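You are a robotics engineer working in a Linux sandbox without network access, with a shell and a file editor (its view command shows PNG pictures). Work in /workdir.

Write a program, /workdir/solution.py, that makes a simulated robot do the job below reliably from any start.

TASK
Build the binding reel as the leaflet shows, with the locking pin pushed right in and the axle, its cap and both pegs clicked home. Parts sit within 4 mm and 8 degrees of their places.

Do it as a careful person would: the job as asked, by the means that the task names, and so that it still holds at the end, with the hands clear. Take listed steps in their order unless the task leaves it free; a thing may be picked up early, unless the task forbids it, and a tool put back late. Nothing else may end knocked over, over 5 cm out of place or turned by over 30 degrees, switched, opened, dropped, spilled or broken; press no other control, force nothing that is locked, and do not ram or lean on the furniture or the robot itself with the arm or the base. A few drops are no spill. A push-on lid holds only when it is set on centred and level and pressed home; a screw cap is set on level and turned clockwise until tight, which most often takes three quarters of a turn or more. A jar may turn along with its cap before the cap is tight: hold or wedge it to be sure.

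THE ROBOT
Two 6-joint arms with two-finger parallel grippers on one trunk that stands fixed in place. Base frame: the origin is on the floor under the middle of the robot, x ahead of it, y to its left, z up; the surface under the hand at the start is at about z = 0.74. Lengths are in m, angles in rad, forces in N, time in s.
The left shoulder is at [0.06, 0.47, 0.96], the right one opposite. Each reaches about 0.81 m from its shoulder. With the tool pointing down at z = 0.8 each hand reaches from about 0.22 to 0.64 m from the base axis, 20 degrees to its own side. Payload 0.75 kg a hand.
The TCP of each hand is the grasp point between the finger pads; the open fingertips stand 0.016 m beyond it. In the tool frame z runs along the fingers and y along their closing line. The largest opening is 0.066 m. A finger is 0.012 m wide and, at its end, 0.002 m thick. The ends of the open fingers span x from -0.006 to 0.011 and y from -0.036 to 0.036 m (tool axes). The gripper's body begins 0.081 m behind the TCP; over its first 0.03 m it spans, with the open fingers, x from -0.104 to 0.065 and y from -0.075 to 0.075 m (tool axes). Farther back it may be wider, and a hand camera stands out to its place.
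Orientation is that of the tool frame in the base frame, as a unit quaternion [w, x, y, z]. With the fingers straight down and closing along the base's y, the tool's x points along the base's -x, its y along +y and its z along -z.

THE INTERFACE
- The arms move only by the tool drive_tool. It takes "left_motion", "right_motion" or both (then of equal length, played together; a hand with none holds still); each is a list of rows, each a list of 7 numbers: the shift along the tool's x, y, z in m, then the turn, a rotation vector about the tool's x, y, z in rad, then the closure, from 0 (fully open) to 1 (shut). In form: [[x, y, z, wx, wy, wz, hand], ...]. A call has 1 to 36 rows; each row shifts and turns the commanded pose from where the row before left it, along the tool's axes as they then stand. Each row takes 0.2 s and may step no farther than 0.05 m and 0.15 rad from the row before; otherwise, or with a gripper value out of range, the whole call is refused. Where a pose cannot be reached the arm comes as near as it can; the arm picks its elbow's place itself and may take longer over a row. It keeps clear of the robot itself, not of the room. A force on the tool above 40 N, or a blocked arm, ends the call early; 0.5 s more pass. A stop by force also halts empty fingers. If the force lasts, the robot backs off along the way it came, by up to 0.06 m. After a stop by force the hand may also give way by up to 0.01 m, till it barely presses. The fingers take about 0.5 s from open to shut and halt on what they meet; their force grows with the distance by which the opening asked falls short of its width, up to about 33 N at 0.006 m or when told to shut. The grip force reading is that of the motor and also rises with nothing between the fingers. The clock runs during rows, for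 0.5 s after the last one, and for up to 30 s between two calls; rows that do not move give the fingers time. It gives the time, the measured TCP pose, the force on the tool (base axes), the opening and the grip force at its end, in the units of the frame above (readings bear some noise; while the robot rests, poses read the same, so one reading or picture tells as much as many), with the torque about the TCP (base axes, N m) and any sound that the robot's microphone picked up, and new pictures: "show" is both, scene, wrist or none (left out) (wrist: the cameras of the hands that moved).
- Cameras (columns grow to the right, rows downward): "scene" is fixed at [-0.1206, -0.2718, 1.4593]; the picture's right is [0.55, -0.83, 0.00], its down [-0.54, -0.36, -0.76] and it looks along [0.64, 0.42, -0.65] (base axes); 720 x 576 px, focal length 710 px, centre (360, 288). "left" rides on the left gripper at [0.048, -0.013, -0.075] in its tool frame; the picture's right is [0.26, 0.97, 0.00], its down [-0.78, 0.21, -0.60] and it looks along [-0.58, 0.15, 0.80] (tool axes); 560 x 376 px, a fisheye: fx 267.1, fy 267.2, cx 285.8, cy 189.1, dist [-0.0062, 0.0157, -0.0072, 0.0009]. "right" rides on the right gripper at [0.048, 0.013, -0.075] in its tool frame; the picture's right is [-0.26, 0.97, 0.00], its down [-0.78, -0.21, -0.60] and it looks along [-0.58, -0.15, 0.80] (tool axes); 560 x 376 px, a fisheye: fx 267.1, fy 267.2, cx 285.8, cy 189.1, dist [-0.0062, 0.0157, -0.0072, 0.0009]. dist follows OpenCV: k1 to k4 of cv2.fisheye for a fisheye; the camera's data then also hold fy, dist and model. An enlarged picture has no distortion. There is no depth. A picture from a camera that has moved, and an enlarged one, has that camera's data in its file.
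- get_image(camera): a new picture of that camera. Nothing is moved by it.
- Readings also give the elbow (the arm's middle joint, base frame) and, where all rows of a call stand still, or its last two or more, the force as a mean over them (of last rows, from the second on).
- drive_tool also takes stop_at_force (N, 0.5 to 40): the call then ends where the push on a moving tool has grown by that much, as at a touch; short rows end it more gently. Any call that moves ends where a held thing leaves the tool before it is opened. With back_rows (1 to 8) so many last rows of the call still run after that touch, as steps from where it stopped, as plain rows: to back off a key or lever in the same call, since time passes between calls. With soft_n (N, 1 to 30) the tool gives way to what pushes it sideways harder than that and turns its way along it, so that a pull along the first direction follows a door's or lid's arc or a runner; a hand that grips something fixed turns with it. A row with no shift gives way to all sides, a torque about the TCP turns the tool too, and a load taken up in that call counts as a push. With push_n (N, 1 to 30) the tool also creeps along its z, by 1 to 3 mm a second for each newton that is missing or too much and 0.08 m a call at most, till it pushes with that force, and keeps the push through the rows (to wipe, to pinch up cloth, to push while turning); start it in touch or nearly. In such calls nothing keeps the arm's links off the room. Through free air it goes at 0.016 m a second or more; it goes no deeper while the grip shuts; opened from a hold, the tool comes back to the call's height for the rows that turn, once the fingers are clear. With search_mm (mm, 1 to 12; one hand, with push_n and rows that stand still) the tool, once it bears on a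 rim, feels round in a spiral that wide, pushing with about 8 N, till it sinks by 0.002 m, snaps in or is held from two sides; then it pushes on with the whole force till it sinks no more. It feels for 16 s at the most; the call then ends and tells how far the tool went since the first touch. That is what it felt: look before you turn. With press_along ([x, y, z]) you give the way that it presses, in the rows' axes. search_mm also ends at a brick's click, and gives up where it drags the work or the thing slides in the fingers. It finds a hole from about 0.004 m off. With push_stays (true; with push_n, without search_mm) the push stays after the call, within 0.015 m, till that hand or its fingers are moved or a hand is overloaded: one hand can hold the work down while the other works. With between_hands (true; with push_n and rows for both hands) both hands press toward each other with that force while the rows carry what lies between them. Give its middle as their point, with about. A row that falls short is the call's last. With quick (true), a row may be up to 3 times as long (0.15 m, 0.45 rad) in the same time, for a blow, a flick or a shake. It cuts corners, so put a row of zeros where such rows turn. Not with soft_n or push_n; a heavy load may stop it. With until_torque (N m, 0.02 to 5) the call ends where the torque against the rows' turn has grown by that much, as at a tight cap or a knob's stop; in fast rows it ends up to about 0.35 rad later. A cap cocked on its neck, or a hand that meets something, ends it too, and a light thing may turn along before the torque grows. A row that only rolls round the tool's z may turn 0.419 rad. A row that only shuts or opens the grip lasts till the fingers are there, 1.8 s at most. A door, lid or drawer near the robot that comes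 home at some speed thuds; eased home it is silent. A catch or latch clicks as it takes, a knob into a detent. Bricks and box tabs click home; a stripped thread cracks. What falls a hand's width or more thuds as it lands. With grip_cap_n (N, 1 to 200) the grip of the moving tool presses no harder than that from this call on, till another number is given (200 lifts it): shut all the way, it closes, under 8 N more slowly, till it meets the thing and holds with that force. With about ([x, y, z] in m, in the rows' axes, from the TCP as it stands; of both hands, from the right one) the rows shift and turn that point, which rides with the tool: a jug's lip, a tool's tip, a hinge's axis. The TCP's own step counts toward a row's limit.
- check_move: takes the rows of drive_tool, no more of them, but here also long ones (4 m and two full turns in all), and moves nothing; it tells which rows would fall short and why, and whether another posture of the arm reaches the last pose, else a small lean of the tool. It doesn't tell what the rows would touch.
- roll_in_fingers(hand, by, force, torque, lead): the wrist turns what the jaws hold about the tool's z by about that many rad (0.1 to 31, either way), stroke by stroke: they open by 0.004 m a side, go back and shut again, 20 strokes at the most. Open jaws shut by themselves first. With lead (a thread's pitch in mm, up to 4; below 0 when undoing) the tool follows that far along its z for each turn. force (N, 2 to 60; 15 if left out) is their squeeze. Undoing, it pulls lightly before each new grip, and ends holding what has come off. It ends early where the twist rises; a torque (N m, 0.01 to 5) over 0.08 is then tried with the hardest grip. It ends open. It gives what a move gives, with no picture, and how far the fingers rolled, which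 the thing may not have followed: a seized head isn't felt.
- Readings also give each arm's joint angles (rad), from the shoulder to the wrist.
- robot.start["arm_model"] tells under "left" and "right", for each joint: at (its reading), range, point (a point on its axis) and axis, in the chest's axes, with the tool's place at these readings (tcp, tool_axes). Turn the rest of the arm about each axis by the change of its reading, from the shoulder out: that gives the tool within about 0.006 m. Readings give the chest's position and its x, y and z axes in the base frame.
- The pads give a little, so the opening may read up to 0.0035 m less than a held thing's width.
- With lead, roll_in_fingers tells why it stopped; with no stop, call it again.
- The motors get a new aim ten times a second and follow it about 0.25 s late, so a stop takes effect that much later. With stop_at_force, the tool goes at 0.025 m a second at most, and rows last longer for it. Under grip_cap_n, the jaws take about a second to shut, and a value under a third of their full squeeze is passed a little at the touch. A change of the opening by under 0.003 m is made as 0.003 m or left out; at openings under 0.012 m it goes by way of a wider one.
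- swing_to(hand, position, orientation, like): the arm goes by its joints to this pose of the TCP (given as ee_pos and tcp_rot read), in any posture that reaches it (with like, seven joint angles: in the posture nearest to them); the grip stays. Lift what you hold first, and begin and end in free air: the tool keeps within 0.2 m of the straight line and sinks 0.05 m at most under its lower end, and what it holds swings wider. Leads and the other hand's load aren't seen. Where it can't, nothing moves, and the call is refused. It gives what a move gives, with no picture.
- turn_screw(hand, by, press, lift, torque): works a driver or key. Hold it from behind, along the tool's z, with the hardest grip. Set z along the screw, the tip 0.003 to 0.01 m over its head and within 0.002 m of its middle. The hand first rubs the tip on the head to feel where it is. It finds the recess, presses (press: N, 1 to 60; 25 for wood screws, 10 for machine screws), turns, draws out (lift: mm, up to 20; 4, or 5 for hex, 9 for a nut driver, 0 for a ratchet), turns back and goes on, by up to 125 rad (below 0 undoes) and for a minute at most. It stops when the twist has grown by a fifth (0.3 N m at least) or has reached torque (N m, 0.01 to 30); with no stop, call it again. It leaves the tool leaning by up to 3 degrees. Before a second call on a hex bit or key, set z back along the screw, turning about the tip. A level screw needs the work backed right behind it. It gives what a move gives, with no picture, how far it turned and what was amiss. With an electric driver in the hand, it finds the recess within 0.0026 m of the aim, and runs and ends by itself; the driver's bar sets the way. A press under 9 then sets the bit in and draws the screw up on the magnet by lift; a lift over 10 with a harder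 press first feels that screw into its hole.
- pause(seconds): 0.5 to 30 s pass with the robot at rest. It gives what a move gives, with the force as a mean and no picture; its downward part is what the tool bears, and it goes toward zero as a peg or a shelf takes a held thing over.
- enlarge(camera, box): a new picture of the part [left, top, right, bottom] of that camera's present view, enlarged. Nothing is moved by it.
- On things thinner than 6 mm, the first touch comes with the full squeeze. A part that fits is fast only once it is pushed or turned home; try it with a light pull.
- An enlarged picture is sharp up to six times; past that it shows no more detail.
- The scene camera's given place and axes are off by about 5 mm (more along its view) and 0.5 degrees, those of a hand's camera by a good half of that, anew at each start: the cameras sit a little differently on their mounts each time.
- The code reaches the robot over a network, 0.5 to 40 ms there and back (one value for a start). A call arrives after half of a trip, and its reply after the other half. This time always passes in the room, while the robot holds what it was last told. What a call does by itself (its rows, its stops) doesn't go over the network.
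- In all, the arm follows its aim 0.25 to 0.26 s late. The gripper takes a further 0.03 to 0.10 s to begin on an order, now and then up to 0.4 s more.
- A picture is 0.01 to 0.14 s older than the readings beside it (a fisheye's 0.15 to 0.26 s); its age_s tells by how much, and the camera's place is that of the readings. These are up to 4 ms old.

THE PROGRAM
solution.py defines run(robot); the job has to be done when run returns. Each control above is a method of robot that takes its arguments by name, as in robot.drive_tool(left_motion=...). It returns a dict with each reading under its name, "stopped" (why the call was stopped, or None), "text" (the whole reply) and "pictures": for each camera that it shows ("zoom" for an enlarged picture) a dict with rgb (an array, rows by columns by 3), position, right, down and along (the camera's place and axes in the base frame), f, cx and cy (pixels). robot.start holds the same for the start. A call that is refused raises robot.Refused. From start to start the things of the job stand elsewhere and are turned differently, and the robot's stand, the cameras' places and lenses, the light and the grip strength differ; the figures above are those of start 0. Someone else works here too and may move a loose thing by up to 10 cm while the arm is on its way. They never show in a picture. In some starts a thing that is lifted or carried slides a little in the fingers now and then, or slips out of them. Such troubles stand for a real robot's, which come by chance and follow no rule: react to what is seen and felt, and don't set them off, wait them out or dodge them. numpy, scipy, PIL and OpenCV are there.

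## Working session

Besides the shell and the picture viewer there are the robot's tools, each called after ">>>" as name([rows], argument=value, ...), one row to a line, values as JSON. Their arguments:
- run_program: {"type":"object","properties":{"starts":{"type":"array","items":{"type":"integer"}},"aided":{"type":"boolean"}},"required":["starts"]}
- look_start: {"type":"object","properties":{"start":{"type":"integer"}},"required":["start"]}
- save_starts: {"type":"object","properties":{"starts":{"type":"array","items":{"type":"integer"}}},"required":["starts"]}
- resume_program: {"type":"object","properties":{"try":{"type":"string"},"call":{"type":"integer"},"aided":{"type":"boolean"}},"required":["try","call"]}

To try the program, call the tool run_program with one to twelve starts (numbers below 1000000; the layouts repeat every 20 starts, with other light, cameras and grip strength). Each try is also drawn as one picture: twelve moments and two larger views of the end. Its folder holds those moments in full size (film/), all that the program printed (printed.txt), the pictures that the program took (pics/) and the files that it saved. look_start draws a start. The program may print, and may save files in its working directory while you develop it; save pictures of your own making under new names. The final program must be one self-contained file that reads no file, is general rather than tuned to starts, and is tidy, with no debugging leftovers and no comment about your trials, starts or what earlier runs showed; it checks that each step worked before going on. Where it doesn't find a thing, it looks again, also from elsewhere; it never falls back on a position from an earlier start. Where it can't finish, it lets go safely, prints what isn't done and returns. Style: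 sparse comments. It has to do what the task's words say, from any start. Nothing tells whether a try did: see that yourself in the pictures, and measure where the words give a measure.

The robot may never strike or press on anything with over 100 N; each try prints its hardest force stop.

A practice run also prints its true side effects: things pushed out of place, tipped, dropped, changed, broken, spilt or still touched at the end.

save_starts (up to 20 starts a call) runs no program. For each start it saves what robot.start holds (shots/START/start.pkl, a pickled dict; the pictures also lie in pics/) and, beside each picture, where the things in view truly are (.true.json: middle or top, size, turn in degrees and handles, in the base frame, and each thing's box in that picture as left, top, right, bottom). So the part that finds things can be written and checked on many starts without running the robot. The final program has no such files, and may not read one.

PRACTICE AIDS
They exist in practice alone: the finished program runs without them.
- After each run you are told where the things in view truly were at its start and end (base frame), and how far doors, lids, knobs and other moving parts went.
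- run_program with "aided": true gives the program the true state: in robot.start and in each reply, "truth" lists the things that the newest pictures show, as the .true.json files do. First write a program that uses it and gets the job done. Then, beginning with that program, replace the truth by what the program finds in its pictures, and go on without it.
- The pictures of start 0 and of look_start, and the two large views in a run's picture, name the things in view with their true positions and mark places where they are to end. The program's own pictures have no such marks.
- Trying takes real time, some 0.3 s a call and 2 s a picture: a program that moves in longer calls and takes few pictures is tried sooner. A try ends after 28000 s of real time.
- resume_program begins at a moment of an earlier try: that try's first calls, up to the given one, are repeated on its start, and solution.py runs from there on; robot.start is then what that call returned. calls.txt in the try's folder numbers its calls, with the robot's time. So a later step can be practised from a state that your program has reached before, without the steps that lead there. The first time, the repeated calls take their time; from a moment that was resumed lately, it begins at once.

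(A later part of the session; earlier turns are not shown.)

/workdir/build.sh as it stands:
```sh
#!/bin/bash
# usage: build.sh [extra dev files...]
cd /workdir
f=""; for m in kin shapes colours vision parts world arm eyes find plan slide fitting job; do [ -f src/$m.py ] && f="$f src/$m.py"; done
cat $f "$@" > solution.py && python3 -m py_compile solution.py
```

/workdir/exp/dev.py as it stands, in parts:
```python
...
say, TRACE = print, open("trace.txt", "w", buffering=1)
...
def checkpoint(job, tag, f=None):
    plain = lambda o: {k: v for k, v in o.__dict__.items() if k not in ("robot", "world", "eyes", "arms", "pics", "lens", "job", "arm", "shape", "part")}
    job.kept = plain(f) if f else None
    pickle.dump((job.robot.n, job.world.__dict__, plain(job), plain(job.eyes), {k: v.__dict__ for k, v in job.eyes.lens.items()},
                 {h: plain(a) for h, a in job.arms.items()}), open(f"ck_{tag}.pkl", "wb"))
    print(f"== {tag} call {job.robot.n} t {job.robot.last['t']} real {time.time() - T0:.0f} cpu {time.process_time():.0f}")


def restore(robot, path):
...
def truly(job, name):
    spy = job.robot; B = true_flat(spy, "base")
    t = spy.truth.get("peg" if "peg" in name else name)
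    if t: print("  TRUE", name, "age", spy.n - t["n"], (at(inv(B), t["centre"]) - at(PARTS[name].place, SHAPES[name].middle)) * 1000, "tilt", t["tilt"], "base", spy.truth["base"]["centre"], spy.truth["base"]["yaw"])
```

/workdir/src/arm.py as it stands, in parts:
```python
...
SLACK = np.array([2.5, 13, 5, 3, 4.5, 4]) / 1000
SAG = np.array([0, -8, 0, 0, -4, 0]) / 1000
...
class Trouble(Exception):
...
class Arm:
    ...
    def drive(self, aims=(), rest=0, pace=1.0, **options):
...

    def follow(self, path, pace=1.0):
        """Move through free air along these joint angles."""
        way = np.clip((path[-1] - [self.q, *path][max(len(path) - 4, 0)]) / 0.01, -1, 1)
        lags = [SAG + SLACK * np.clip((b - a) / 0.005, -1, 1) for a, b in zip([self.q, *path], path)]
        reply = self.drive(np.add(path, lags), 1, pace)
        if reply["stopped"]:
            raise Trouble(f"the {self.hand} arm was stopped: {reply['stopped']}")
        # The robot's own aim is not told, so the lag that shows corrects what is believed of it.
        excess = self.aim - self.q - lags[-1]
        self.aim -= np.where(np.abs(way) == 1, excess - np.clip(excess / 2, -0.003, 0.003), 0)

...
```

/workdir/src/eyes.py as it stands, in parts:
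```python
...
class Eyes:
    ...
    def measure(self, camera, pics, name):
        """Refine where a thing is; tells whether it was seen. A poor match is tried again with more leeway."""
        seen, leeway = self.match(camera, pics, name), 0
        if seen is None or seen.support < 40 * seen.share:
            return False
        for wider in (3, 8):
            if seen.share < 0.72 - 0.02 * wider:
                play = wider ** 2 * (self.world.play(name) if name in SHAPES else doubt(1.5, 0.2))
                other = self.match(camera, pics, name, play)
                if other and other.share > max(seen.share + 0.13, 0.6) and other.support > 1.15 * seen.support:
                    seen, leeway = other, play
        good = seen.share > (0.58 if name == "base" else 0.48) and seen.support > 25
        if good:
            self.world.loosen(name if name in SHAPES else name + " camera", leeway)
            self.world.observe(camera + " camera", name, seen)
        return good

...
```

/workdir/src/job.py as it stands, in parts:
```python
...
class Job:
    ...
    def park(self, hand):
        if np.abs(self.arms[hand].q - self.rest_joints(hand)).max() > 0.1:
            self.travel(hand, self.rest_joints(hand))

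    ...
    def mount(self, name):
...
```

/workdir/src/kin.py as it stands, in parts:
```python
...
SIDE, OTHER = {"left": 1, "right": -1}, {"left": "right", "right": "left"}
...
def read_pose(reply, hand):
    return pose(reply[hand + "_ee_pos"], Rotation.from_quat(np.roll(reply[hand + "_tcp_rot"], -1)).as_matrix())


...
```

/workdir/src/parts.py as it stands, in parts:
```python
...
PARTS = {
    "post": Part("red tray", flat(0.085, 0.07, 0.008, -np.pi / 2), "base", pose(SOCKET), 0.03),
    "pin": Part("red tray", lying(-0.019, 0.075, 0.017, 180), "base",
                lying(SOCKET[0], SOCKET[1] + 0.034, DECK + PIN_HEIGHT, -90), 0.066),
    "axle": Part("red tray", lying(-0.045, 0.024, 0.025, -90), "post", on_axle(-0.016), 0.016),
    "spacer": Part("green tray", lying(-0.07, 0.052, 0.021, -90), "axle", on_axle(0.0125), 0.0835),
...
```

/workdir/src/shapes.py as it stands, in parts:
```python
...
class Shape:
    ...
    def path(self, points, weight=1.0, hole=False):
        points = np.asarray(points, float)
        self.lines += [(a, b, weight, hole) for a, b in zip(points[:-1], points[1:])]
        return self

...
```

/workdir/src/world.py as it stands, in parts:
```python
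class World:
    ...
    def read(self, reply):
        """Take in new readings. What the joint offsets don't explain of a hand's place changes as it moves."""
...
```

View /workdir/tmp/a.png

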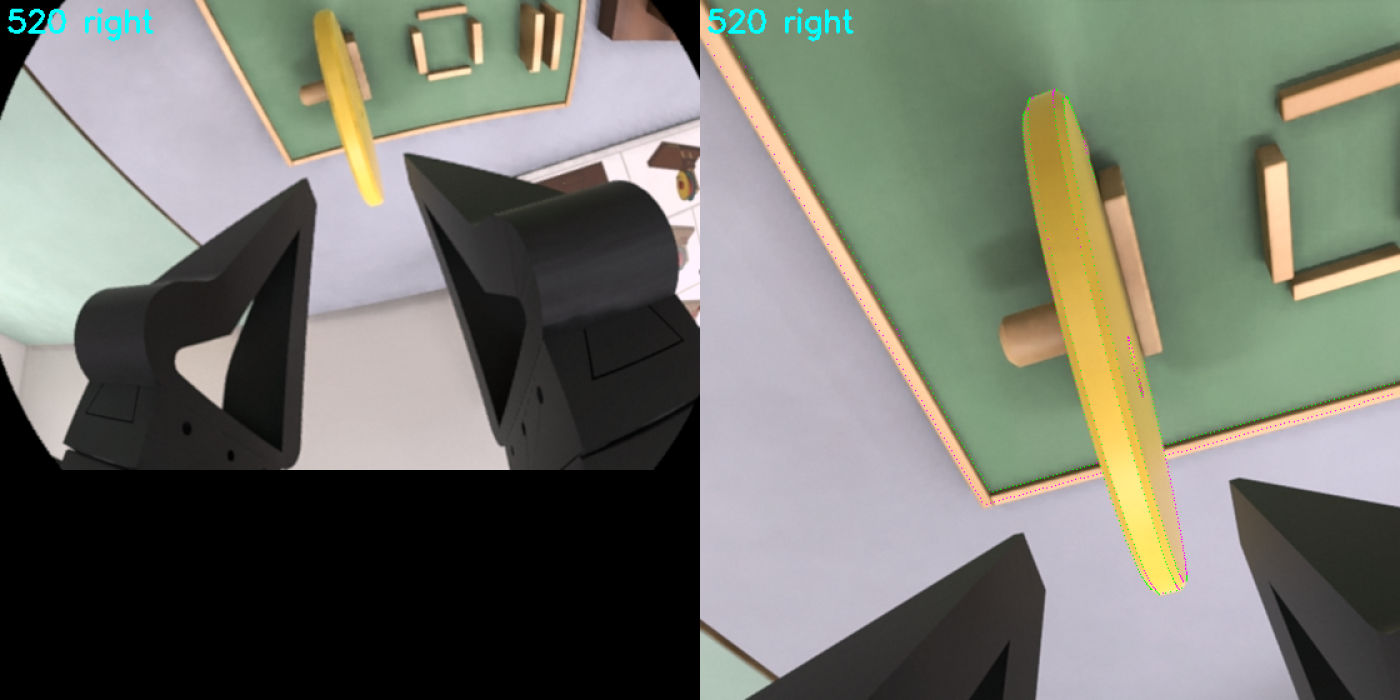

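View /workdir/tmp/b.png

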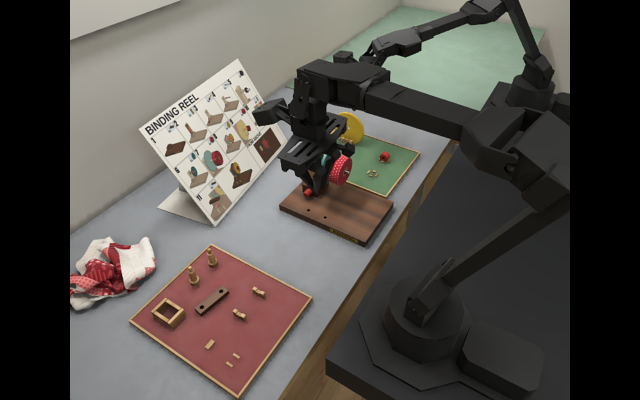

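```bash
cd /workdir; nproc; free -g | head -2; cat > exp/h1.py <<'EOF'


def run(robot):
    r = robot.start
    for i in range(6):
        R = read_pose(r, "right")[:3, :3]
        r = robot.drive_tool(right_motion=[[*map(float, R.T @ Z * 0.005), 0, 0, 0, 1]] * 2 + [[0] * 6 + [1]], show="both" if i in (0, 2, 5) else "none")
        say(i, r["stopped"], r["right_ee_pos"], r["right_finger_gap"], r["right_grip_force"], r["right_contact_force"], [(t["centre"], t["tilt"]) for t in r.get("truth") or [] if t["name"] == "crank disc"])
EOF
./build.sh exp/dev.py exp/h1.py; grep -n "def read_pose" -A6 src/kin.py; cat src/vision.py src/shapes.py
```

```text
2
               total        used        free      shared  buff/cache   available
Mem:               3           0           3           0           0           3
131:def read_pose(reply, hand):
132-    return pose(reply[hand + "_ee_pos"], Rotation.from_quat(np.roll(reply[hand + "_tcp_rot"], -1)).as_matrix())
133-
134-
135-def read_joints(reply, hand):
136-    """The six joint angles, refined by the tool's pose, which is given with more digits."""
137-    q = np.delete(reply[hand + "_joint angles"], 2)


class Picture:
    def __init__(self, data, white=(1, 1, 1)):
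        self.rgb = np.asarray(data["rgb"], np.float32)[..., :3] / np.asarray(white, np.float32)
        self.tone = np.log(self.rgb + 25)
        self.size = np.array(self.rgb.shape[1::-1])
        self.f = np.array([data["f"], data.get("fy", data["f"])])
        self.centre = np.array([data["cx"], data["cy"]]) - 0.5
        self.dist = np.asarray(data["dist"]) if data.get("model") == "fisheye" else None
        u, _, v = np.linalg.svd(np.c_[data["right"], data["down"], data["along"]])
        self.pose = pose(data["position"], u @ v)

    def reduced(self, k):
        small = copy.copy(self)
        small.size = self.size // k
        w, h = small.size * k
        small.rgb = cv2.resize(self.rgb[:h, :w], tuple(small.size), interpolation=cv2.INTER_AREA)
        small.tone, small.f, small.centre = np.log(small.rgb + 25), self.f / k, (self.centre + 0.5) / k - 0.5
        return small

    def project(self, p):
        if self.dist is None:
            return p[..., :2] / np.maximum(p[..., 2:], 1e-4) * self.f + self.centre
        r = np.linalg.norm(p[..., :2], axis=-1, keepdims=True) + 1e-9
        a = np.minimum(np.arctan2(r, p[..., 2:]), 1.7)
        return p[..., :2] / r * a * np.polyval(np.r_[self.dist[::-1], 1], a * a) * self.f + self.centre

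    def rays(self, px):
        m = (np.asarray(px, float) - self.centre) / self.f
        if self.dist is None:
            return unit(np.concatenate([m, np.ones_like(m[..., :1])], -1))
        r = np.linalg.norm(m, axis=-1, keepdims=True) + 1e-9
        a = r
        for _ in range(5):
            a = r / np.polyval(np.r_[self.dist[::-1], 1], a * a)
        return np.concatenate([m / r * np.sin(a), np.cos(a)], -1)

    def shows(self, px, margin=3):
        ok = ((px > margin) & (px < self.size - 1 - margin)).all(-1)
        if self.dist is not None:
            ok &= np.linalg.norm(px - self.centre, axis=-1) < 0.5 * self.size[0] - margin
        return ok

    def sample(self, image, px):
        px = px.astype(np.float32)
        return cv2.remap(image, px[..., 0], px[..., 1], cv2.INTER_LINEAR, borderMode=cv2.BORDER_REPLICATE)


def visible_edges(pic, shape, M, others, spacing=4.0):
    """The edge points of a shape at pose M (camera frame) that neither it nor the others hide."""
    eye = inv(M)[:3, 3]
    p, d, weight, hole, edge = shape.edges(eye, spacing * max(np.linalg.norm(eye - shape.middle), 0.05) / pic.f[0])
    c = at(M, p)
    px = pic.project(c)
    along = (pic.project(at(M, p + 1e-4 * d)) - px) / 1e-4
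    depth = np.linalg.norm(c, axis=1)
    keep = (c[:, 2] > 0.01) & pic.shows(px) & (np.linalg.norm(along, axis=1) > 0.12 * pic.f[0] / depth)
    p, weight, hole, edge, c, px, along, depth = (a[keep] for a in (p, weight, hole, edge, c, px, along, depth))
    along = unit(along)
    normal = along[:, ::-1] * (1, -1)
    n = len(p)
    rays = np.vstack([unit(c), pic.rays(px - 2.5 * normal), pic.rays(px + 2.5 * normal)])
    near, colour = shape.first_hit(eye, rays @ M[:3, :3])
    keep = near[:n] > depth - 0.0008
    for other, N in others:
        t = other.first_hit(inv(N)[:3, 3], rays @ N[:3, :3])[0].reshape(3, n)
        keep &= (t[0] > depth - 0.0008) & (t[1:] > depth - 0.004).all(0)
    colour = colour[n:].reshape(2, n).T
    colour[hole] = 0
    grad = np.stack([(normal * (pic.project(c + 1e-5 * a) - px)).sum(1) / 1e-5 for a in M[:3, :3].T], 1)
    J = np.c_[grad, np.cross(p, grad)]
    return {k: v[keep] for k, v in dict(p=p, px=px, normal=normal, along=along, J=J, weight=weight,
                                        colour=colour, edge=edge).items()}


def edge_peaks(pic, e, reach, count=6):
    """For each edge point, offsets and strengths of the likeliest picture edges across it."""
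    s = np.arange(-reach - 3, reach + 4)
    line = e["px"][:, None] + s[None, :, None] * e["normal"][:, None]
    a, b, c = (pic.sample(pic.tone, line + k * e["along"][:, None]) for k in (-1.2, 0, 1.2))
    tone = (a + b + c) / 3
    across = np.linalg.norm(tone[:, 2:] - tone[:, :-2], axis=2)
    skew = np.linalg.norm((c - a)[:, :-2] + (c - a)[:, 1:-1] + (c - a)[:, 2:], axis=2) / 3.6
    lo, g, hi = across[:, 1:-3], across[:, 2:-2], across[:, 3:-1]
    offset = s[3:-3] + 0.5 * (lo - hi) / np.minimum(lo - 2 * g + hi, -1e-6)
    strength = ((g > lo) & (g >= hi) & (g > 0.03)) * g * g / (g * g + 0.1 ** 2)
    strength = strength / (1 + (skew[:, 2:-2] / (0.45 * g + 1e-6)) ** 4) * pic.shows(line[:, 3:-3])
    rgb = np.exp(tone) - 25
    for side, part in enumerate((slice(1, -5), slice(5, -1))):
        for colour in set(e["colour"][:, side]) - {0}:
            i = e["colour"][:, side] == colour
            strength[i] *= 0.05 + 0.95 * looks_like(rgb[i, part], colour)
    best = np.argsort(-strength, axis=1)[:, :count]
    return np.take_along_axis(offset, best, 1), np.take_along_axis(strength, best, 1)


def settle(J, offset, strength, weight, prior, mean, starts, widths):
    """From each start, the pose step that best lays the model's edges on picture edges."""
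    x = starts
    outer = (J[:, :, None] * J[:, None, :]).reshape(len(J), 36)
    for width in widths:
        gap = offset - (x @ J.T)[..., None]
        like = strength * np.exp(-0.5 * np.minimum((gap / np.reshape(width, (-1, 1))) ** 2, 60))
        total = like.sum(2) + 0.12
        w = like.sum(2) / total * weight / width ** 2
        pull = (like * offset).sum(2) / total * weight / width ** 2
        H = (w @ outer).reshape(-1, 6, 6)
        x = np.linalg.solve(H + prior, (pull @ J + prior @ mean)[..., None])[..., 0]
    gain = (np.log((like.max(2) + 0.12) / 0.12) * weight).sum(1)
    return x, gain - 0.5 * np.einsum("ki,ij,kj->k", x - mean, prior, x - mean), H, like.max(2)


def step_of(M, N):
    D = inv(M) @ N
    return np.r_[D[:3, 3], rotvec(D[:3, :3])]


def stepped(M, x):
    return M @ pose(x[:3], rot(x[3:]))


Fit = namedtuple("Fit", "pose info pull share support")


def fit(pics, shape, M0, cov, others=(), tries=40):
    """Fit a shape's pose in the camera frame to the edges in pictures taken from one place.

    Returns a Fit, or None if too little of the shape is in view.
    """
    rng = np.random.default_rng(0)
    prior, root = np.linalg.inv(cov), np.linalg.cholesky(cov)
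    M, stage, most = M0, 0, 8
    while stage < 3:
        found, coarse = [], 1
        for pic in pics:
            e = visible_edges(pic, shape, M, others, 5.0 if stage == 0 else 3.0)
            if len(e["p"]) < 4:
                continue
            wide = np.percentile(np.linalg.norm(e["J"] @ root, axis=1), 80)
            k = int(min(wide / 9, np.ptp(e["px"], axis=0).max() / 50, most)) if stage == 0 else 1
            if k > 1:
                pic, wide, coarse = pic.reduced(k), wide / k, max(coarse, k)
                e = visible_edges(pic, shape, M, others, 3.0)
            reach = int(np.clip(3 * wide, 6, 60)) if stage == 0 else 10 - 3 * stage
            if len(e["p"]):
                found.append((e["J"], *edge_peaks(pic, e, reach, 6 if stage == 0 else 3), e["weight"],
                              np.bincount(e["edge"])[e["edge"]], np.linalg.norm(e["J"][:, :3], axis=1)))
        if sum(len(f[0]) for f in found) < 12:
            return None
        J, offset, strength, weight, members, scale = map(np.concatenate, zip(*found))
        data = J, offset, strength, weight / np.sqrt(members), prior, step_of(M, M0)
        if stage == 0:
            spread = np.linalg.norm(J @ root, axis=1)
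            x = np.vstack([np.zeros(6), rng.normal(size=(tries - 1, 6)) @ root.T * 1.2])
            x, score = settle(*data, x, [np.hypot(k * np.minimum(spread, 40), 1.3)
                                         for k in (0.4, 0.3, 0.2, 0.12, 0.06, 0.03, 0)])[:2]
            x = x[np.argsort(-score)[:1]]
            x = np.vstack([x, x + rng.normal(size=(tries // 2, 6)) @ root.T * min(0.5, 3 / np.median(spread))])
            widths = (1.6, 1.3, 1.0, 1.0, 0.8)
        else:
            x, widths = np.zeros((1, 6)), (1.3, 1.0, 0.8, 0.8) if stage == 1 else (0.8, 0.6, 0.6)
        x, score, H, like = settle(*data, x, widths)
        best = np.argmax(score)
        M = stepped(M, x[best])
        if stage == 0 and most > 0 and (coarse > 1 or np.abs(J @ x[best]).max() > 10):
            root, most = np.linalg.cholesky(np.linalg.inv(prior + H[best] / 60)), coarse // 3
        else:
            stage += 1
    gap = offset - (J @ x[best])[:, None]
    gap = np.take_along_axis(gap, np.argmax(strength * np.exp(-gap ** 2), 1)[:, None], 1)[:, 0]
    match = like[best] / (like[best] + 0.12) * weight
    # The points of one edge share their errors, both of the picture and of the shape's measures.
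    w = match / (0.3 + members * (0.15 ** 2 + (shape.tolerance * scale) ** 2))
    return Fit(M, (J.T * w) @ J, (J.T * w) @ gap, np.average(like[best] > 0.15, weights=weight), match.sum())


def adjoint(T):
    R, p = T[:3, :3], T[:3, 3]
    return np.block([[R, np.cross(p, R.T).T], [np.zeros((3, 3)), R]])


def doubt(shift, turn):
    """A pose's covariance from spreads in mm and degrees, one value or one for each axis."""
    return np.diag(np.r_[np.broadcast_to(shift, 3) / 1000, np.radians(np.broadcast_to(turn, 3))] ** 2)


def carried(cov, T):
    A = adjoint(T)
    return A @ cov @ A.T


Solid = namedtuple("Solid", "planes colour points middle radius")


class Shape:
    """Convex solids that hide things, and the lines, rings and tubes that show as edges."""

    def __init__(self, tolerance=0.0001):
        self.solids, self.lines, self.rings, self.tubes, self.tolerance = [], [], [], [], tolerance

    def hull(self, points, colour):
        points = np.asarray(points, float)
        planes = np.unique(ConvexHull(points).equations.round(6), axis=0)
        middle = points.mean(0)
        self.solids.append(Solid(planes, colour, points, middle, np.linalg.norm(points - middle, axis=1).max()))
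        return self

    def path(self, points, weight=1.0, hole=False):
        points = np.asarray(points, float)
        self.lines += [(a, b, weight, hole) for a, b in zip(points[:-1], points[1:])]
        return self

    def frame(self, x, y, z, weight=1.0, hole=False):
        return self.path([(x[i], y[j], z) for i, j in ((0, 0), (1, 0), (1, 1), (0, 1), (0, 0))], weight, hole)

    def block(self, x, y, z, colour):
        return self.hull([(a, b, c) for a in x for b in y for c in z], colour)

    def beam(self, a, b, half):
        corners = aim((0, 0, 0), b - a, (0.6, 0.8, 0.01))[:3, :2] @ [[1, 1, -1, -1], [1, -1, 1, -1]] * half
        return self.hull(np.vstack([a + corners.T, b + corners.T]), BLACK)

    def box(self, x, y, z, colour, foot=1.0, top=1.0, sides=1.0):
        self.block(x, y, z, colour).frame(x, y, z[1], top).frame(x, y, z[0], foot)
        for a in x:
            for b in y:
                self.path([(a, b, z[0]), (a, b, z[1])], sides)
        return self

    def ring(self, centre, axis, radius, weight=1.0, hole=False):
        u = unit(np.cross(axis, X if abs(axis[0]) < 0.9 else Y))
        self.rings.append((np.asarray(centre, float), u * radius, np.cross(axis, u) * radius, weight, hole))
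        return self

    def bore(self, centre, axis, radius, weight=1.0):
        return self.ring(centre, axis, radius, weight, True)

    def rod(self, z, radius, colour, bevel=(0, 0), ends=(1.0, 1.0), centre=(0, 0)):
        """A cylinder along z with bevelled ends; `ends` weighs the edges at either end."""
        c = np.r_[centre, 0.0]
        profile = [(z[0], radius - bevel[0]), (z[0] + bevel[0], radius), (z[1] - bevel[1], radius),
                   (z[1], radius - bevel[1])]
        a = np.linspace(0, 2 * np.pi, 32 if radius > 0.02 else 16, endpoint=False)
        self.hull([c + (r * np.cos(t), r * np.sin(t), h) for h, r in set(profile) for t in a], colour)
        for (h, r), weight in dict(zip(profile, np.repeat(ends, 2))).items():
            self.ring(c + Z * h, Z, r, weight)
        self.tubes.append((c, profile[1][0], profile[2][0], radius))
        return self

    @cached_property
    def corners(self):
        return np.vstack([s.points for s in self.solids])

    @cached_property
    def middle(self):
        return (self.corners.min(0) + self.corners.max(0)) / 2

    @cached_property
    def radius(self):
        return np.linalg.norm(self.corners - self.middle, axis=1).max()

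    def edges(self, eye, step):
        """Points on the edges as seen from `eye`: place, direction, weight, hole flag, edge number."""
        lines = list(self.lines)
        for c, z0, z1, radius in self.tubes:
            e = (eye - c)[:2]
            d = np.hypot(*e)
            if d > 1.2 * radius:
                for k in (1, -1):
                    a = np.arctan2(e[1], e[0]) + k * np.arccos(radius / d)
                    p = c + radius * np.array([np.cos(a), np.sin(a), 0])
                    lines.append((p + Z * z0, p + Z * z1, 1.0, False))
        out = []
        for a, b, weight, hole in lines:
            n = int(np.clip(np.linalg.norm(b - a) / step, 2, 150))
            t = (np.arange(n)[:, None] + 0.75) / (n + 0.5)
            out.append(np.c_[a + t * (b - a), np.tile(np.r_[unit(b - a), weight, hole, len(out)], (n, 1))])
        for c, u, v, weight, hole in self.rings:
            n = int(np.clip(2 * np.pi * np.linalg.norm(u) / step, 12, 240))
            t = np.arange(n)[:, None] * 2 * np.pi / n
            out.append(np.c_[c + np.cos(t) * u + np.sin(t) * v, unit(np.cos(t) * v - np.sin(t) * u),
                             np.tile([weight, hole, len(out)], (n, 1))])
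        out = np.vstack(out)
        out = out[out[:, 6] > 0]
        return out[:, :3], out[:, 3:6], out[:, 6], out[:, 7] > 0, out[:, 8].astype(int)

    def first_hit(self, eye, rays):
        """Distance along each ray to the shape (inf if missed) and the colour that it meets."""
        best, colour = np.full(len(rays), np.inf), np.zeros(len(rays), int)
        to = np.array([s.middle for s in self.solids]) - eye
        near = (to ** 2).sum(1) - np.maximum(rays @ to.T, 0) ** 2 < [s.radius ** 2 for s in self.solids]
        for k in np.flatnonzero(near.any(0)):
            planes, i = self.solids[k].planes, np.flatnonzero(near[:, k])
            slope = rays[i] @ planes[:, :3].T
            t = -(planes[:, :3] @ eye + planes[:, 3]) / np.where(np.abs(slope) < 1e-9, 1e-9, slope)
            enter = np.where(slope < -1e-9, t, -np.inf).max(1)
            leave = np.where(slope > -1e-9, t, np.inf).min(1)
            hit = (enter < leave) & (enter > 0) & (enter < best[i])
            best[i[hit]], colour[i[hit]] = enter[hit], self.solids[k].colour
        return best, colour

    def clearance(self, points, far=0.05):
        """A lower bound on each point's distance from the shape, below 0 inside and `far` at the most."""
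        out = np.full(len(points), far)
        for s in self.solids:
            i = np.flatnonzero(((points - s.middle) ** 2).sum(1) < (s.radius + far) ** 2)
            if len(i):
                out[i] = np.minimum(out[i], (points[i] @ s.planes[:, :3].T + s.planes[:, 3]).max(1))
        return out

    @cached_property
    def skin(self):
        """Points spread over the surface."""
        points = []
        for s in self.solids:
            for a, b, c in s.points[ConvexHull(s.points).simplices]:
                n = int(np.linalg.norm([b - a, c - a, c - b], axis=1).max() / 0.01) + 1
                u, v = np.nonzero(np.add.outer(range(n + 1), range(n + 1)) <= n)
                points.append(a + np.outer(u / n, b - a) + np.outer(v / n, c - a))
        points = np.vstack(points)
        points = points[np.argsort(-np.linalg.norm(points - points.mean(0), axis=1))]
        return points[np.unique(np.floor(points / 0.009), axis=0, return_index=True)[1]]
```

>>> resume_program(try="029_start29", call=526, aided=true)

```text
start 29: the program ran to its end; ended at 667 s after 6 calls; force stops 0; side effects: br crank is still touched; picture: runs/030_start29/film.png
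truly, at the start (base frame, m): reel base middle [0.434, 0.262, 0.766], turned -86.0 degrees; reel post middle [0.529, 0.66, 0.808], turned -96.0 degrees; locking pin middle [0.382, 0.665, 0.757], turned -90.0 degrees; spacer middle [0.372, 0.011, 0.761], turned -164.0 degrees; plain disc middle [0.517, 0.038, 0.803], turned -167.0 degrees; binding roll middle [0.516, -0.029, 0.786], turned -164.0 degrees; crank disc middle [0.515, -0.11, 0.803], turned 89.0 degrees; guide bar middle [0.474, 0.588, 0.754], turned -99.0 degrees; reel axle middle [0.399, 0.562, 0.765], turned -91.0 degrees; axle cap middle [0.37, -0.071, 0.762], turned 92.0 degrees; guide peg middle [0.544, 0.57, 0.776], turned -90.0 degrees; guide peg middle [0.544, 0.51, 0.776], turned -90.0 degrees; green parts tray middle [0.441, -0.042, 0.755], turned -91.0 degrees; red parts tray middle [0.444, 0.59, 0.754], turned -90.0 degrees; binding reel leaflet middle [0.748, 0.219, 0.873], turned -81.0 degrees
truly, at the end (base frame, m): reel base middle [0.393, 0.188, 0.766], turned 180.0 degrees; reel post middle [0.472, 0.166, 0.822], turned -3.0 degrees; locking pin middle [0.473, 0.175, 0.778], turned -180.0 degrees; spacer middle [0.445, 0.166, 0.861], turned -87.0 degrees; plain disc middle [0.432, 0.166, 0.861], turned 95.0 degrees; binding roll middle [0.398, 0.166, 0.86], turned 90.0 degrees; crank disc middle [0.511, -0.111, 0.846], turned -175.0 degrees; guide bar middle [0.473, 0.588, 0.754], turned -99.0 degrees; reel axle middle [0.423, 0.166, 0.861], turned 85.0 degrees; axle cap middle [0.37, -0.071, 0.762], turned 178.0 degrees; guide peg middle [0.543, 0.57, 0.776], turned -90.0 degrees; guide peg middle [0.543, 0.51, 0.776], turned -90.0 degrees; green parts tray middle [0.441,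 -0.042, 0.755], turned -91.0 degrees; red parts tray middle [0.443, 0.59, 0.754], turned -90.0 degrees; binding reel leaflet middle [0.753, 0.22, 0.873], turned -82.0 degrees
0 None [0.4966, -0.09, 0.8614] 0.0076 20.9 [2.3, 0.9, -1.6] [([0.515, -0.11, 0.803], 90)]
1 None [0.494, -0.091, 0.8652] 0.0076 21.4 [0.8, 0.6, -3.3] [([0.512, -0.111, 0.806], 90)]
2 None [0.4936, -0.0912, 0.8753] 0.0076 20.9 [0.8, 0.1, -1.9] [([0.511, -0.111, 0.816], 90)]
3 None [0.4931, -0.0917, 0.8852] 0.0076 21.6 [0.2, 0.1, -4.0] [([0.511, -0.112, 0.826], 90)]
4 None [0.493, -0.0916, 0.8942] 0.0076 21.2 [0.1, 0.0, -3.0] [([0.511, -0.111, 0.835], 90)]
5 None [0.4936, -0.0916, 0.9047] 0.0076 21.0 [0.0, 1.2, -3.5] [([0.511, -0.111, 0.846], 90)]
```

```bash
cd /workdir; cat > exp/h1.py <<'EOF'


def run(robot):
    r = robot.start
    for i, (d, n) in enumerate([(.005, 2), (.005, 2), (.005, 2), (.013, 4), (-.013, 4), (.03, 2), (-.03, 2)]):
        R = read_pose(r, "right")[:3, :3]
        r = robot.drive_tool(right_motion=[[*map(float, R.T @ Z * d), 0, 0, 0, 1]] * n + [[0] * 6 + [1]], show="both" if i in (0, 2, 6) else "none")
        say(i, r["stopped"], r["right_ee_pos"], r["right_finger_gap"], r["right_grip_force"], r["right_contact_force"], [(t["centre"], t["tilt"], t["yaw"]) for t in r.get("truth") or [] if t["name"] == "crank disc"])
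        if r["stopped"]: robot.get_image(camera="right"); break
EOF
./build.sh exp/dev.py exp/h1.py; tail -3 runs/030_start29/calls.txt
```

```text
530 664.5 s drive_tool
531 665.7 s drive_tool
532 666.8 s drive_tool
```

>>> resume_program(try="030_start29", call=532, aided=true)

```text
start 29: the program ran to its end; ended at 676 s after 7 calls; force stops 0; side effects: br crank is still touched; picture: runs/031_start29/film.png
truly, at the start (base frame, m): reel base middle [0.434, 0.262, 0.766], turned -86.0 degrees; reel post middle [0.529, 0.66, 0.808], turned -96.0 degrees; locking pin middle [0.382, 0.665, 0.757], turned -90.0 degrees; spacer middle [0.372, 0.011, 0.761], turned -164.0 degrees; plain disc middle [0.517, 0.038, 0.803], turned -167.0 degrees; binding roll middle [0.516, -0.029, 0.786], turned -164.0 degrees; crank disc middle [0.515, -0.11, 0.803], turned 89.0 degrees; guide bar middle [0.474, 0.588, 0.754], turned -99.0 degrees; reel axle middle [0.399, 0.562, 0.765], turned -91.0 degrees; axle cap middle [0.37, -0.071, 0.762], turned 92.0 degrees; guide peg middle [0.544, 0.57, 0.776], turned -90.0 degrees; guide peg middle [0.544, 0.51, 0.776], turned -90.0 degrees; green parts tray middle [0.441, -0.042, 0.755], turned -91.0 degrees; red parts tray middle [0.444, 0.59, 0.754], turned -90.0 degrees; binding reel leaflet middle [0.748, 0.219, 0.873], turned -81.0 degrees
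truly, at the end (base frame, m): reel base middle [0.393, 0.188, 0.766], turned 180.0 degrees; reel post middle [0.472, 0.166, 0.822], turned -3.0 degrees; locking pin middle [0.473, 0.175, 0.778], turned -180.0 degrees; plain disc middle [0.432, 0.166, 0.861], turned 95.0 degrees; binding roll middle [0.398, 0.166, 0.86], turned 90.0 degrees; crank disc middle [0.512, -0.106, 0.889], turned 63.0 degrees; guide bar middle [0.473, 0.588, 0.754], turned -99.0 degrees; reel axle middle [0.423, 0.166, 0.861], turned 85.0 degrees; axle cap middle [0.37, -0.071, 0.762], turned 178.0 degrees; guide peg middle [0.543, 0.57, 0.776], turned -90.0 degrees; guide peg middle [0.543, 0.51, 0.776], turned -90.0 degrees; green parts tray middle [0.441, -0.042, 0.755], turned -91.0 degrees; red parts tray middle [0.443, 0.59, 0.754], turned -90.0 degrees; binding reel leaflet middle [0.753, 0.22, 0.873], turned -82.0 degrees
0 None [0.4935, -0.0916, 0.9152] 0.0076 20.9 [1.2, -0.1, -3.1] [([0.511, -0.111, 0.856], 90, 163.0)]
1 None [0.4939, -0.0912, 0.9245] 0.0076 21.4 [0.9, 0.3, -3.1] [([0.511, -0.111, 0.865], 90, -177.0)]
2 None [0.4939, -0.0915, 0.9351] 0.0076 20.5 [0.1, -0.5, -2.6] [([0.511, -0.111, 0.876], 90, -176.0)]
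3 None [0.4939, -0.0918, 0.9895] 0.0076 21.4 [-0.5, 0.0, -3.6] [([0.511, -0.111, 0.93], 90, 162.0)]
4 None [0.4952, -0.0885, 0.9496] 0.0076 21.2 [2.5, 2.8, 0.6] [([0.513, -0.107, 0.89], 91, 63.0)]
5 None [0.4927, -0.0909, 0.9972] 0.0076 21.3 [0.2, -0.7, -3.2] [([0.509, -0.11, 0.938], 90, 137.0)]
6 None [0.4937, -0.0876, 0.9481] 0.0076 21.2 [3.4, 3.5, 0.0] [([0.512, -0.106, 0.889], 91, 63.0)]
```

```bash
cd /workdir; cat > exp/h1.py <<'EOF'


def run(robot):
    say(robot.start["text"])
    r = robot.drive_tool(right_motion=[[0] * 6 + [1]], show="both")
    say(r["right_finger_gap"], [(t["centre"], t["tilt"], t["yaw"]) for t in r.get("truth") or [] if t["name"] == "crank disc"])
    robot.enlarge(camera="right", box=[130, 0, 430, 300])
EOF
./build.sh exp/dev.py exp/h1.py
```

```text
(no output)
```

>>> resume_program(try="029_start29", call=527, aided=true)

```text
start 29: the program ran to its end; ended at 663 s after 2 calls; force stops 0; side effects: br crank is still touched; picture: runs/032_start29/film.png
truly, at the start (base frame, m): reel base middle [0.434, 0.262, 0.766], turned -86.0 degrees; reel post middle [0.529, 0.66, 0.808], turned -96.0 degrees; locking pin middle [0.382, 0.665, 0.757], turned -90.0 degrees; spacer middle [0.372, 0.011, 0.761], turned -164.0 degrees; plain disc middle [0.517, 0.038, 0.803], turned -167.0 degrees; binding roll middle [0.516, -0.029, 0.786], turned -164.0 degrees; crank disc middle [0.515, -0.11, 0.803], turned 89.0 degrees; guide bar middle [0.474, 0.588, 0.754], turned -99.0 degrees; reel axle middle [0.399, 0.562, 0.765], turned -91.0 degrees; axle cap middle [0.37, -0.071, 0.762], turned 92.0 degrees; guide peg middle [0.544, 0.57, 0.776], turned -90.0 degrees; guide peg middle [0.544, 0.51, 0.776],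 turned -90.0 degrees; green parts tray middle [0.441, -0.042, 0.755], turned -91.0 degrees; red parts tray middle [0.444, 0.59, 0.754], turned -90.0 degrees; binding reel leaflet middle [0.748, 0.219, 0.873], turned -81.0 degrees
truly, at the end (base frame, m): reel base middle [0.393, 0.188, 0.766], turned 180.0 degrees; reel post middle [0.472, 0.166, 0.822], turned -3.0 degrees; locking pin middle [0.473, 0.175, 0.778], turned -180.0 degrees; plain disc middle [0.432, 0.166, 0.861], turned 95.0 degrees; binding roll middle [0.398, 0.166, 0.86], turned 90.0 degrees; crank disc middle [0.513, -0.11, 0.847], turned 39.0 degrees; guide bar middle [0.473, 0.588, 0.754], turned -99.0 degrees; reel axle middle [0.423, 0.166, 0.861], turned 85.0 degrees; axle cap middle [0.37, -0.071, 0.762], turned 178.0 degrees; guide peg middle [0.543, 0.57, 0.776], turned -90.0 degrees; guide peg middle [0.543, 0.51, 0.776], turned -90.0 degrees; green parts tray middle [0.441, -0.042, 0.755], turned -91.0 degrees; red parts tray middle [0.443, 0.59, 0.754], turned -90.0 degrees; binding reel leaflet middle [0.753, 0.22, 0.873], turned -82.0 degrees
t: 662.1
left_ee_pos: [0.3038, 0.4238, 1.0418]
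left_tcp_rot: [0.028, -0.039, 0.999, 0.011]
left_contact_force: [0.9, -0.2, 0.8]
left_moment: [-0.03, -0.01, 0.02]
left_finger_gap: 0.0162
left_grip_force: 0.0
left_joint angles: [0.215, -0.398, 0.0, 2.03, -0.035, 1.461, 0.297]
left_elbow: [-0.0, 0.4831, 1.2599]
right_ee_pos: [0.495, -0.0904, 0.906]
right_tcp_rot: [0.182, 0.018, 0.983, 0.018]
right_contact_force: [0.3, 0.5, -2.7]
right_moment: [0.05, -0.13, 0.03]
right_finger_gap: 0.0076
right_grip_force: 21.0
right_joint angles: [0.799, 0.653, 0.0, 1.152, -0.272, 1.072, 0.935]
right_elbow: [0.2201, -0.305, 1.162]
right joints allow a turn about the tool's z of: [2.094, -3.84]
chest position: [-0.0, 0.0, 0.9601]
chest axes: [[1.0, 0.0, 0.0], [0.0, 1.0, 0.0], [0.0, 0.0, 1.0]]
0.0076 [([0.513, -0.11, 0.847], 90, 39.0)]
```

```bash
cd /workdir; python3 - <<'EOF'
import re
p='src/arm.py'; s=open(p).read()
old=s[s.index('    def follow('):s.index('        # The robot\'s own aim')]
new='''    def follow(self, path, pace=1.0, tries=4):
        """Move through free air along these joint angles."""
        way = np.clip((path[-1] - [self.q, *path][max(len(path) - 4, 0)]) / 0.01, -1, 1)
        lags = [SAG + SLACK * np.clip((b - a) / 0.005, -1, 1) for a, b in zip([self.q, *path], path)]
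        gap, reply = self.gap, self.drive(np.add(path, lags), 1, pace)
        if reply["stopped"]:
            # A thing held by its rim may be reported lost while the fingers still have it.
            if tries and "left the tool" in reply["stopped"] and abs(self.gap - gap) < 0.002:
                reached = np.argmin(np.linalg.norm(np.subtract(path, self.q), axis=1))
                return self.follow(path[min(reached + 1, len(path) - 1):], pace, tries - 1)
            raise Trouble(f"the {self.hand} arm was stopped: {reply['stopped']}")
'''
s=s.replace(old,new); open(p,'w').write(s)
p='src/eyes.py'; s=open(p).read()
s=s.replace('seen.share > (0.58 if name == "base" else 0.48)','seen.share > (0.58 if name == "base" else 0.42)')
open(p,'w').write(s)
EOF
cat > exp/g6.py <<'EOF'


def run(robot):
    job = restore(robot, "029_start29/ck_rol.pkl"); w = job.world
    for name in list(PARTS)[6:]:
        job.mount(name); truly(job, name)
        checkpoint(job, name[:3])
    for h in SIDE: job.park(h)
    job.robot.get_image(camera="scene")
    for name in PARTS: truly(job, name)
EOF
./build.sh exp/dev.py exp/g6.py; cat src/slide.py src/kin.py
```

```text
# On the table's plane, points and directions are complex numbers.
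BASE_HALF, TRAY_HALF = 0.13 + 0.085j, 0.15 + 0.125j
BASE_DRAG, BASE_RADIUS = 9.0, 0.125
Shove = namedtuple("Shove", "point force length")
SHOVES = Shove(*map(np.array, zip(*[
    (k * point, k * inward * np.exp(1j * skew), length)
    for point, inward in [(x + 0.085j, -1j) for x in (-0.108, -0.06, -0.02, 0.02, 0.06, 0.108)]
    + [(0.13 + y * 1j, -1) for y in (-0.062, -0.02, 0.02, 0.062)]
    for k in (1, -1) for skew in (-0.2, 0, 0.2) for length in (0.012, 0.025, 0.042, 0.06)])))


def planar(T):
    return T[0, 3] + 1j * T[1, 3], yaw_of(T)


def spatial(c, z=0.0):
    return np.stack(np.broadcast_arrays(np.real(c), np.imag(c), z), -1)


def shoved(place, yaw, shove, part=1.0):
    """Where the base gets to when it is pushed at a point of its edge."""
    turn = (np.conj(shove.point) * shove.force).imag / BASE_RADIUS ** 2 * shove.length * part
    return place + shove.force * shove.length * part * np.exp(1j * (yaw + turn / 2)), yaw + turn


def base_clearance(world, place, yaw):
    """How far the base there keeps from the trays, the leaflet and the table's front edge."""
    def corners(c, a, half):
        return [c + k * np.exp(1j * a) * h for k in (1, -1) for h in (half, np.conj(half))]

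    def outside(points, c, a, half):
        local = [(p - c) * np.exp(-1j * a) for p in points]
        return [np.maximum(abs(p.real) - half.real, abs(p.imag) - half.imag) for p in local]

    trays, own = [planar(world.pose(name)) for name in OWNER], corners(place, yaw, BASE_HALF)
    gaps = [0.215 - abs((p - (trays[0][0] + trays[1][0]) / 2).real) for p in own]
    for tray in trays:
        gaps += outside(own, *tray, TRAY_HALF) + outside(corners(*tray, TRAY_HALF), place, yaw, BASE_HALF)
    return np.min(gaps, 0)


def station_rating(rooms, B):
    """How easily the hands reach their work with the base at pose B."""
    return min(max(rooms[OWNER[PARTS[name].tray]].ease(B @ PARTS[name].place @ spun(spin) @ grasp)[1]
                   for spin in spins for grasp in HOLDS[name].grasps[-2:])
               for name, spins in (("post", [0]), ("roll", [-1.2, 1.2]), ("cap", [-1.2, -0.9, 0.9, 1.2])))


def base_station(world):
    """Where the base has to stand for both hands to reach their work, with the axle toward the robot."""
    rooms, options = {hand: Room(world, hand) for hand in SIDE}, []
    middle = np.mean([world.pose(name)[0, 3] for name in OWNER])
    for x in middle + np.arange(-0.06, 0.001, 0.015):
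        for yaw in np.radians([160, 167, 174, 181]):
            for y in np.arange(0.07, 0.28, 0.01):
                free, B = base_clearance(world, x + 1j * y, yaw), flat(x, y, TABLE, yaw)
                if free > 0.02:
                    options.append((min(station_rating(rooms, B), 0.9) + min(free, 0.035) * 5 + 0.2 * yaw, B))
    return best(options)[1]


def within_reach(point, force):
    """Roughly, whether either hand can push there in that direction."""
    wrists = [point - 0.216 * force * lean for lean in (0.3, 0.3 + 0.5j, 0.3 - 0.5j, 0.5j, -0.5j)]
    return np.min([abs(w - complex(*shoulder(hand)[:2])) for w in wrists for hand in SIDE], 0) < 0.57


def first_shove(world, goal, allowed, depth=9, beam=250):
    """The number of the shove that begins the best way to the goal, by a beam search."""
    place, yaw = map(np.atleast_1d, planar(world.pose("base")))
    target, heading = planar(goal)
    heading, first = yaw[0] + wrap(heading - yaw[0]), None
    least = min(0.014, base_clearance(world, place, yaw)[0] - 0.002)
    for _ in range(depth):
        ends = [shoved(place[:, None], yaw[:, None], SHOVES, part) for part in (0, 0.5, 1)]
        fine = np.all([within_reach(p + SHOVES.point * np.exp(1j * a), SHOVES.force * np.exp(1j * a))
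                       for p, a in ends[::2]] + [base_clearance(world, *end) > least for end in ends[1:]], 0)
        if first is None:
            fine &= allowed
        if not fine.any():
            break
        row, column = np.nonzero(fine)
        place, yaw = ends[2][0][fine], ends[2][1][fine]
        first = column if first is None else first[row]
        left = np.hypot(abs(place - target) / 0.015, (yaw - heading) / 0.07)
        order = np.argsort(left)
        cells = np.round([place.real / 0.008, place.imag / 0.008, yaw / 0.04]).T[order[:20 * beam]]
        order = order[np.sort(np.unique(cells, axis=0, return_index=True)[1])[:beam]]
        place, yaw, first = place[order], yaw[order], first[order]
        if left[order[0]] < 0.8:
            break
    return None if first is None else first[0]


def shove_poses(world, shove):
    """The hand and its poses for a shove, from beside the base's edge to the end: (score, (hand, poses))."""
    place, yaw = planar(world.pose("base"))
    track = [p + np.exp(1j * a) * shove.point for p, a in (shoved(place, yaw, shove, t) for t in np.linspace(0, 1, 5))]
    ahead = spatial(shove.force * np.exp(1j * shoved(place, yaw, shove, 0.5)[1]))
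    side, options = np.cross(Z, ahead), []
    for hand in SIDE:
        room = Room(world, hand, 0, skip=("base", *ROBOT))
        for lean in (0.4, 0.2, 0.0):
            for sway in (-0.7, -0.35, 0, 0.35, 0.7):
                for k in (1, -1):
                    back = ahead * (0.005 + 0.004 * (0.4 - lean) / 0.4)
                    poses = [aim(spatial(p, TABLE + 0.011) - back, lean * ahead + sway * side - Z, k * side) @ pose(-TIP)
                             for p in track]
                    begin = pose(-0.012 * spatial(shove.force * np.exp(1j * yaw))) @ poses[0]
                    score = room.rate([begin, raised(begin, 0.05), poses[2], poses[4]], 0.005)
                    options.append((score * (1 + lean - 0.3 * abs(sway)), (hand, [begin, *poses])))
    return best(options)


def plan_shove(world, goal):
    allowed = np.ones(len(SHOVES.point), bool)
    while (i := first_shove(world, goal, allowed)) is not None:
        shove = Shove(*(column[i] for column in SHOVES))
        score, (hand, poses) = shove_poses(world, shove)
        if score > 0.2:
            return shove, hand, poses
        allowed &= (SHOVES.point != shove.point) | (SHOVES.length < shove.length)
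    raise Trouble("the base can't be pushed into reach")
import copy
from collections import namedtuple
from functools import cached_property, lru_cache

import numpy as np
import cv2
from scipy.spatial import ConvexHull
from scipy.spatial.transform import Rotation

X, Y, Z = np.eye(3)


def rot(v):
    return cv2.Rodrigues(np.asarray(v, float).reshape(3))[0]


def rotvec(R):
    return Rotation.from_matrix(R).as_rotvec()


def unit(v):
    v = np.asarray(v, float)
    return v / (np.linalg.norm(v, axis=-1, keepdims=True) + 1e-12)


def pose(p=(0, 0, 0), R=None):
    T = np.eye(4)
    T[:3, 3] = p
    if R is not None:
        T[:3, :3] = R
    return T


def flat(x, y, z, yaw):
    return pose((x, y, z), rot(Z * yaw))


def along(d):
    return pose(Z * d)


def spun(a):
    return pose(R=rot(Z * a))


def inv(T):
    return pose(-T[:3, :3].T @ T[:3, 3], T[:3, :3].T)


def at(T, p):
    return np.asarray(p, float) @ T[:3, :3].T + T[:3, 3]


def yaw_of(T):
    return np.arctan2(T[1, 0], T[0, 0])


def wrap(a):
    return (a + np.pi) % (2 * np.pi) - np.pi


def apart(A, B):
    """Shift and turn that lead from pose B to pose A, in the common axes."""
    return np.r_[A[:3, 3] - B[:3, 3], rotvec(A[:3, :3] @ B[:3, :3].T)]


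def nudged(T, d):
    return pose(T[:3, 3] + d[:3], rot(d[3:]) @ T[:3, :3])


def raised(T, height):
    return along(height) @ T


def aim(p, z, y):
    """Pose at p with the given z axis and its y axis as near to y as can be."""
    z = unit(z)
    x = unit(np.cross(y, z))
    return pose(p, np.c_[x, np.cross(z, x), z])


UPPER, BEND, FORE, WRIST = 0.30585, 0.19595, 0.3, 0.1997
SIDE, OTHER = {"left": 1, "right": -1}, {"left": "right", "right": "left"}
LOW = np.array([-2.0, -1.7, 0.1, -2.8, 0.15, -2.85])
HIGH = np.array([2.0, 1.2, 2.9, 2.8, 2.1, 2.85])


def shoulder(hand):
    return np.array([0.06, 0.47 * SIDE[hand], 0.96])


def chain(hand, q):
    """Tool pose, joint points and joint axes at these six joint angles."""
    s, o = SIDE[hand], shoulder(hand)
    R1 = rot(-s * q[0] * Z)
    elbow = o + R1 @ rot(Y * (q[1] + BEND)) @ Z * UPPER
    R3 = R1 @ rot(Y * (q[1] + q[2]))
    wrist = elbow + R3[:, 2] * FORE
    R4 = R3 @ rot(-s * q[3] * Z)
    R5 = R4 @ rot(Y * q[4])
    R6 = R5 @ rot(-s * q[5] * Z)
    axes = np.array([-s * Z, R1[:, 1], R1[:, 1], -s * R3[:, 2], R4[:, 1], -s * R5[:, 2]])
    return pose(wrist + R5[:, 2] * WRIST, R6), np.array([o, o, elbow, wrist, wrist, wrist]), axes


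def fk(hand, q):
    return chain(hand, q)[0]


def jacobian(hand, q):
    T, points, axes = chain(hand, q)
    return np.c_[np.cross(axes, T[:3, 3] - points), axes].T


def ik(hand, T, margin=0.0):
    """Joint angles for a tool pose, with the elbow up and the wrist not flipped; None if out of reach."""
    s = SIDE[hand]
    w = T[:3, 3] - T[:3, 2] * WRIST - shoulder(hand)
    r, d = np.hypot(w[0], w[1]), np.linalg.norm(w)
    if not 0.1 < d < UPPER + FORE - 0.002 - margin:
        return None
    q1 = -s * np.arctan2(w[1], w[0])
    upper = np.arctan2(r, w[2]) - np.arccos((UPPER ** 2 + d * d - FORE ** 2) / (2 * UPPER * d))
    fore = np.arctan2(r - UPPER * np.sin(upper), w[2] - UPPER * np.cos(upper)) % (2 * np.pi)
    M = (rot(-s * q1 * Z) @ rot(Y * fore)).T @ T[:3, :3]
    q = np.array([q1, upper - BEND, fore - upper + BEND, -s * np.arctan2(M[1, 2], M[0, 2]),
                  np.arccos(np.clip(M[2, 2], -1, 1)), -s * np.arctan2(M[2, 1], -M[2, 0])])
    return q if (q > LOW + 10 * margin).all() and (q < HIGH - 10 * margin).all() else None


def read_pose(reply, hand):
    return pose(reply[hand + "_ee_pos"], Rotation.from_quat(np.roll(reply[hand + "_tcp_rot"], -1)).as_matrix())


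def read_joints(reply, hand):
    """The six joint angles, refined by the tool's pose, which is given with more digits."""
    q = np.delete(reply[hand + "_joint angles"], 2)
    weight = np.repeat([5.5, 0.75], 3)
    A = np.vstack([jacobian(hand, q) * weight[:, None], np.eye(6)])
    return q + np.linalg.lstsq(A, np.r_[apart(read_pose(reply, hand), fk(hand, q)) * weight, np.zeros(6)], None)[0]
```

>>> resume_program(try="029_start29", call=514, aided=true)

```text
start 29: the program crashed; ended at 822 s after 130 calls; force stops 0; side effects: none; picture: runs/033_start29/film.png
truly, at the start (base frame, m): reel base middle [0.434, 0.262, 0.766], turned -86.0 degrees; reel post middle [0.529, 0.66, 0.808], turned -96.0 degrees; locking pin middle [0.382, 0.665, 0.757], turned -90.0 degrees; spacer middle [0.372, 0.011, 0.761], turned -164.0 degrees; plain disc middle [0.517, 0.038, 0.803], turned -167.0 degrees; binding roll middle [0.516, -0.029, 0.786], turned -164.0 degrees; crank disc middle [0.515, -0.11, 0.803], turned 89.0 degrees; guide bar middle [0.474, 0.588, 0.754], turned -99.0 degrees; reel axle middle [0.399, 0.562, 0.765], turned -91.0 degrees; axle cap middle [0.37, -0.071, 0.762], turned 92.0 degrees; guide peg middle [0.544, 0.57, 0.776], turned -90.0 degrees; guide peg middle [0.544, 0.51, 0.776], turned -90.0 degrees; green parts tray middle [0.441, -0.042, 0.755], turned -91.0 degrees; red parts tray middle [0.444, 0.59, 0.754], turned -90.0 degrees; binding reel leaflet middle [0.748, 0.219, 0.873], turned -81.0 degrees
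truly, at the end (base frame, m): reel base middle [0.393, 0.188, 0.766], turned 180.0 degrees; reel post middle [0.472, 0.166, 0.822], turned -2.0 degrees; locking pin middle [0.473, 0.176, 0.778], turned -180.0 degrees; spacer middle [0.362, 0.13, 0.77], turned 69.0 degrees; plain disc middle [0.448, 0.167, 0.861], turned 88.0 degrees; binding roll middle [0.428, 0.166, 0.86], turned 90.0 degrees; crank disc middle [0.395, 0.166, 0.86], turned 89.0 degrees; guide bar middle [0.472, 0.587, 0.754], turned -99.0 degrees; reel axle middle [0.423, 0.167, 0.861], turned 85.0 degrees; axle cap middle [0.378, 0.167, 0.86], turned 88.0 degrees; guide peg middle [0.476, 0.305, 0.751], turned -88.0 degrees; guide peg middle [0.542, 0.509, 0.776], turned -90.0 degrees; binding reel leaflet middle [0.753, 0.22, 0.873], turned -82.0 degrees; red parts tray middle [0.442, 0.589, 0.754], turned -90.0 degrees; green parts tray middle [0.441, -0.042, 0.755], turned -91.0 degrees
Traceback (most recent call last):
  File "solution.py", line 1774, in run
    job.mount(name); truly(job, name)
    ~~~~~~~~~^^^^^^
  File "solution.py", line 1632, in mount
    clicked = fitting.run()
  File "solution.py", line 1463, in run
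    job.go(self.hand, self.tool(self.entry(0.03)))
    ~~~~~~^^^^^^^^^^^^^^^^^^^^^^^^^^^^^^^^^^^^^^^^
  File "solution.py", line 1514, in go
    self.travel(hand, self.arms[hand].joints(T))
    ~~~~~~~~~~~^^^^^^^^^^^^^^^^^^^^^^^^^^^^^^^^^
  File "solution.py", line 1510, in travel
    return self.arms[hand].follow(path)
           ~~~~~~~~~~~~~~~~~~~~~~^^^^^^
  File "solution.py", line 806, in follow
    raise Trouble(f"the {self.hand} arm was stopped: {reply['stopped']}")
<run_path>.Trouble: the left arm was stopped: stopped in row 18 (left hand): the held thing left the tool; the commanded pose is now the measured one
```

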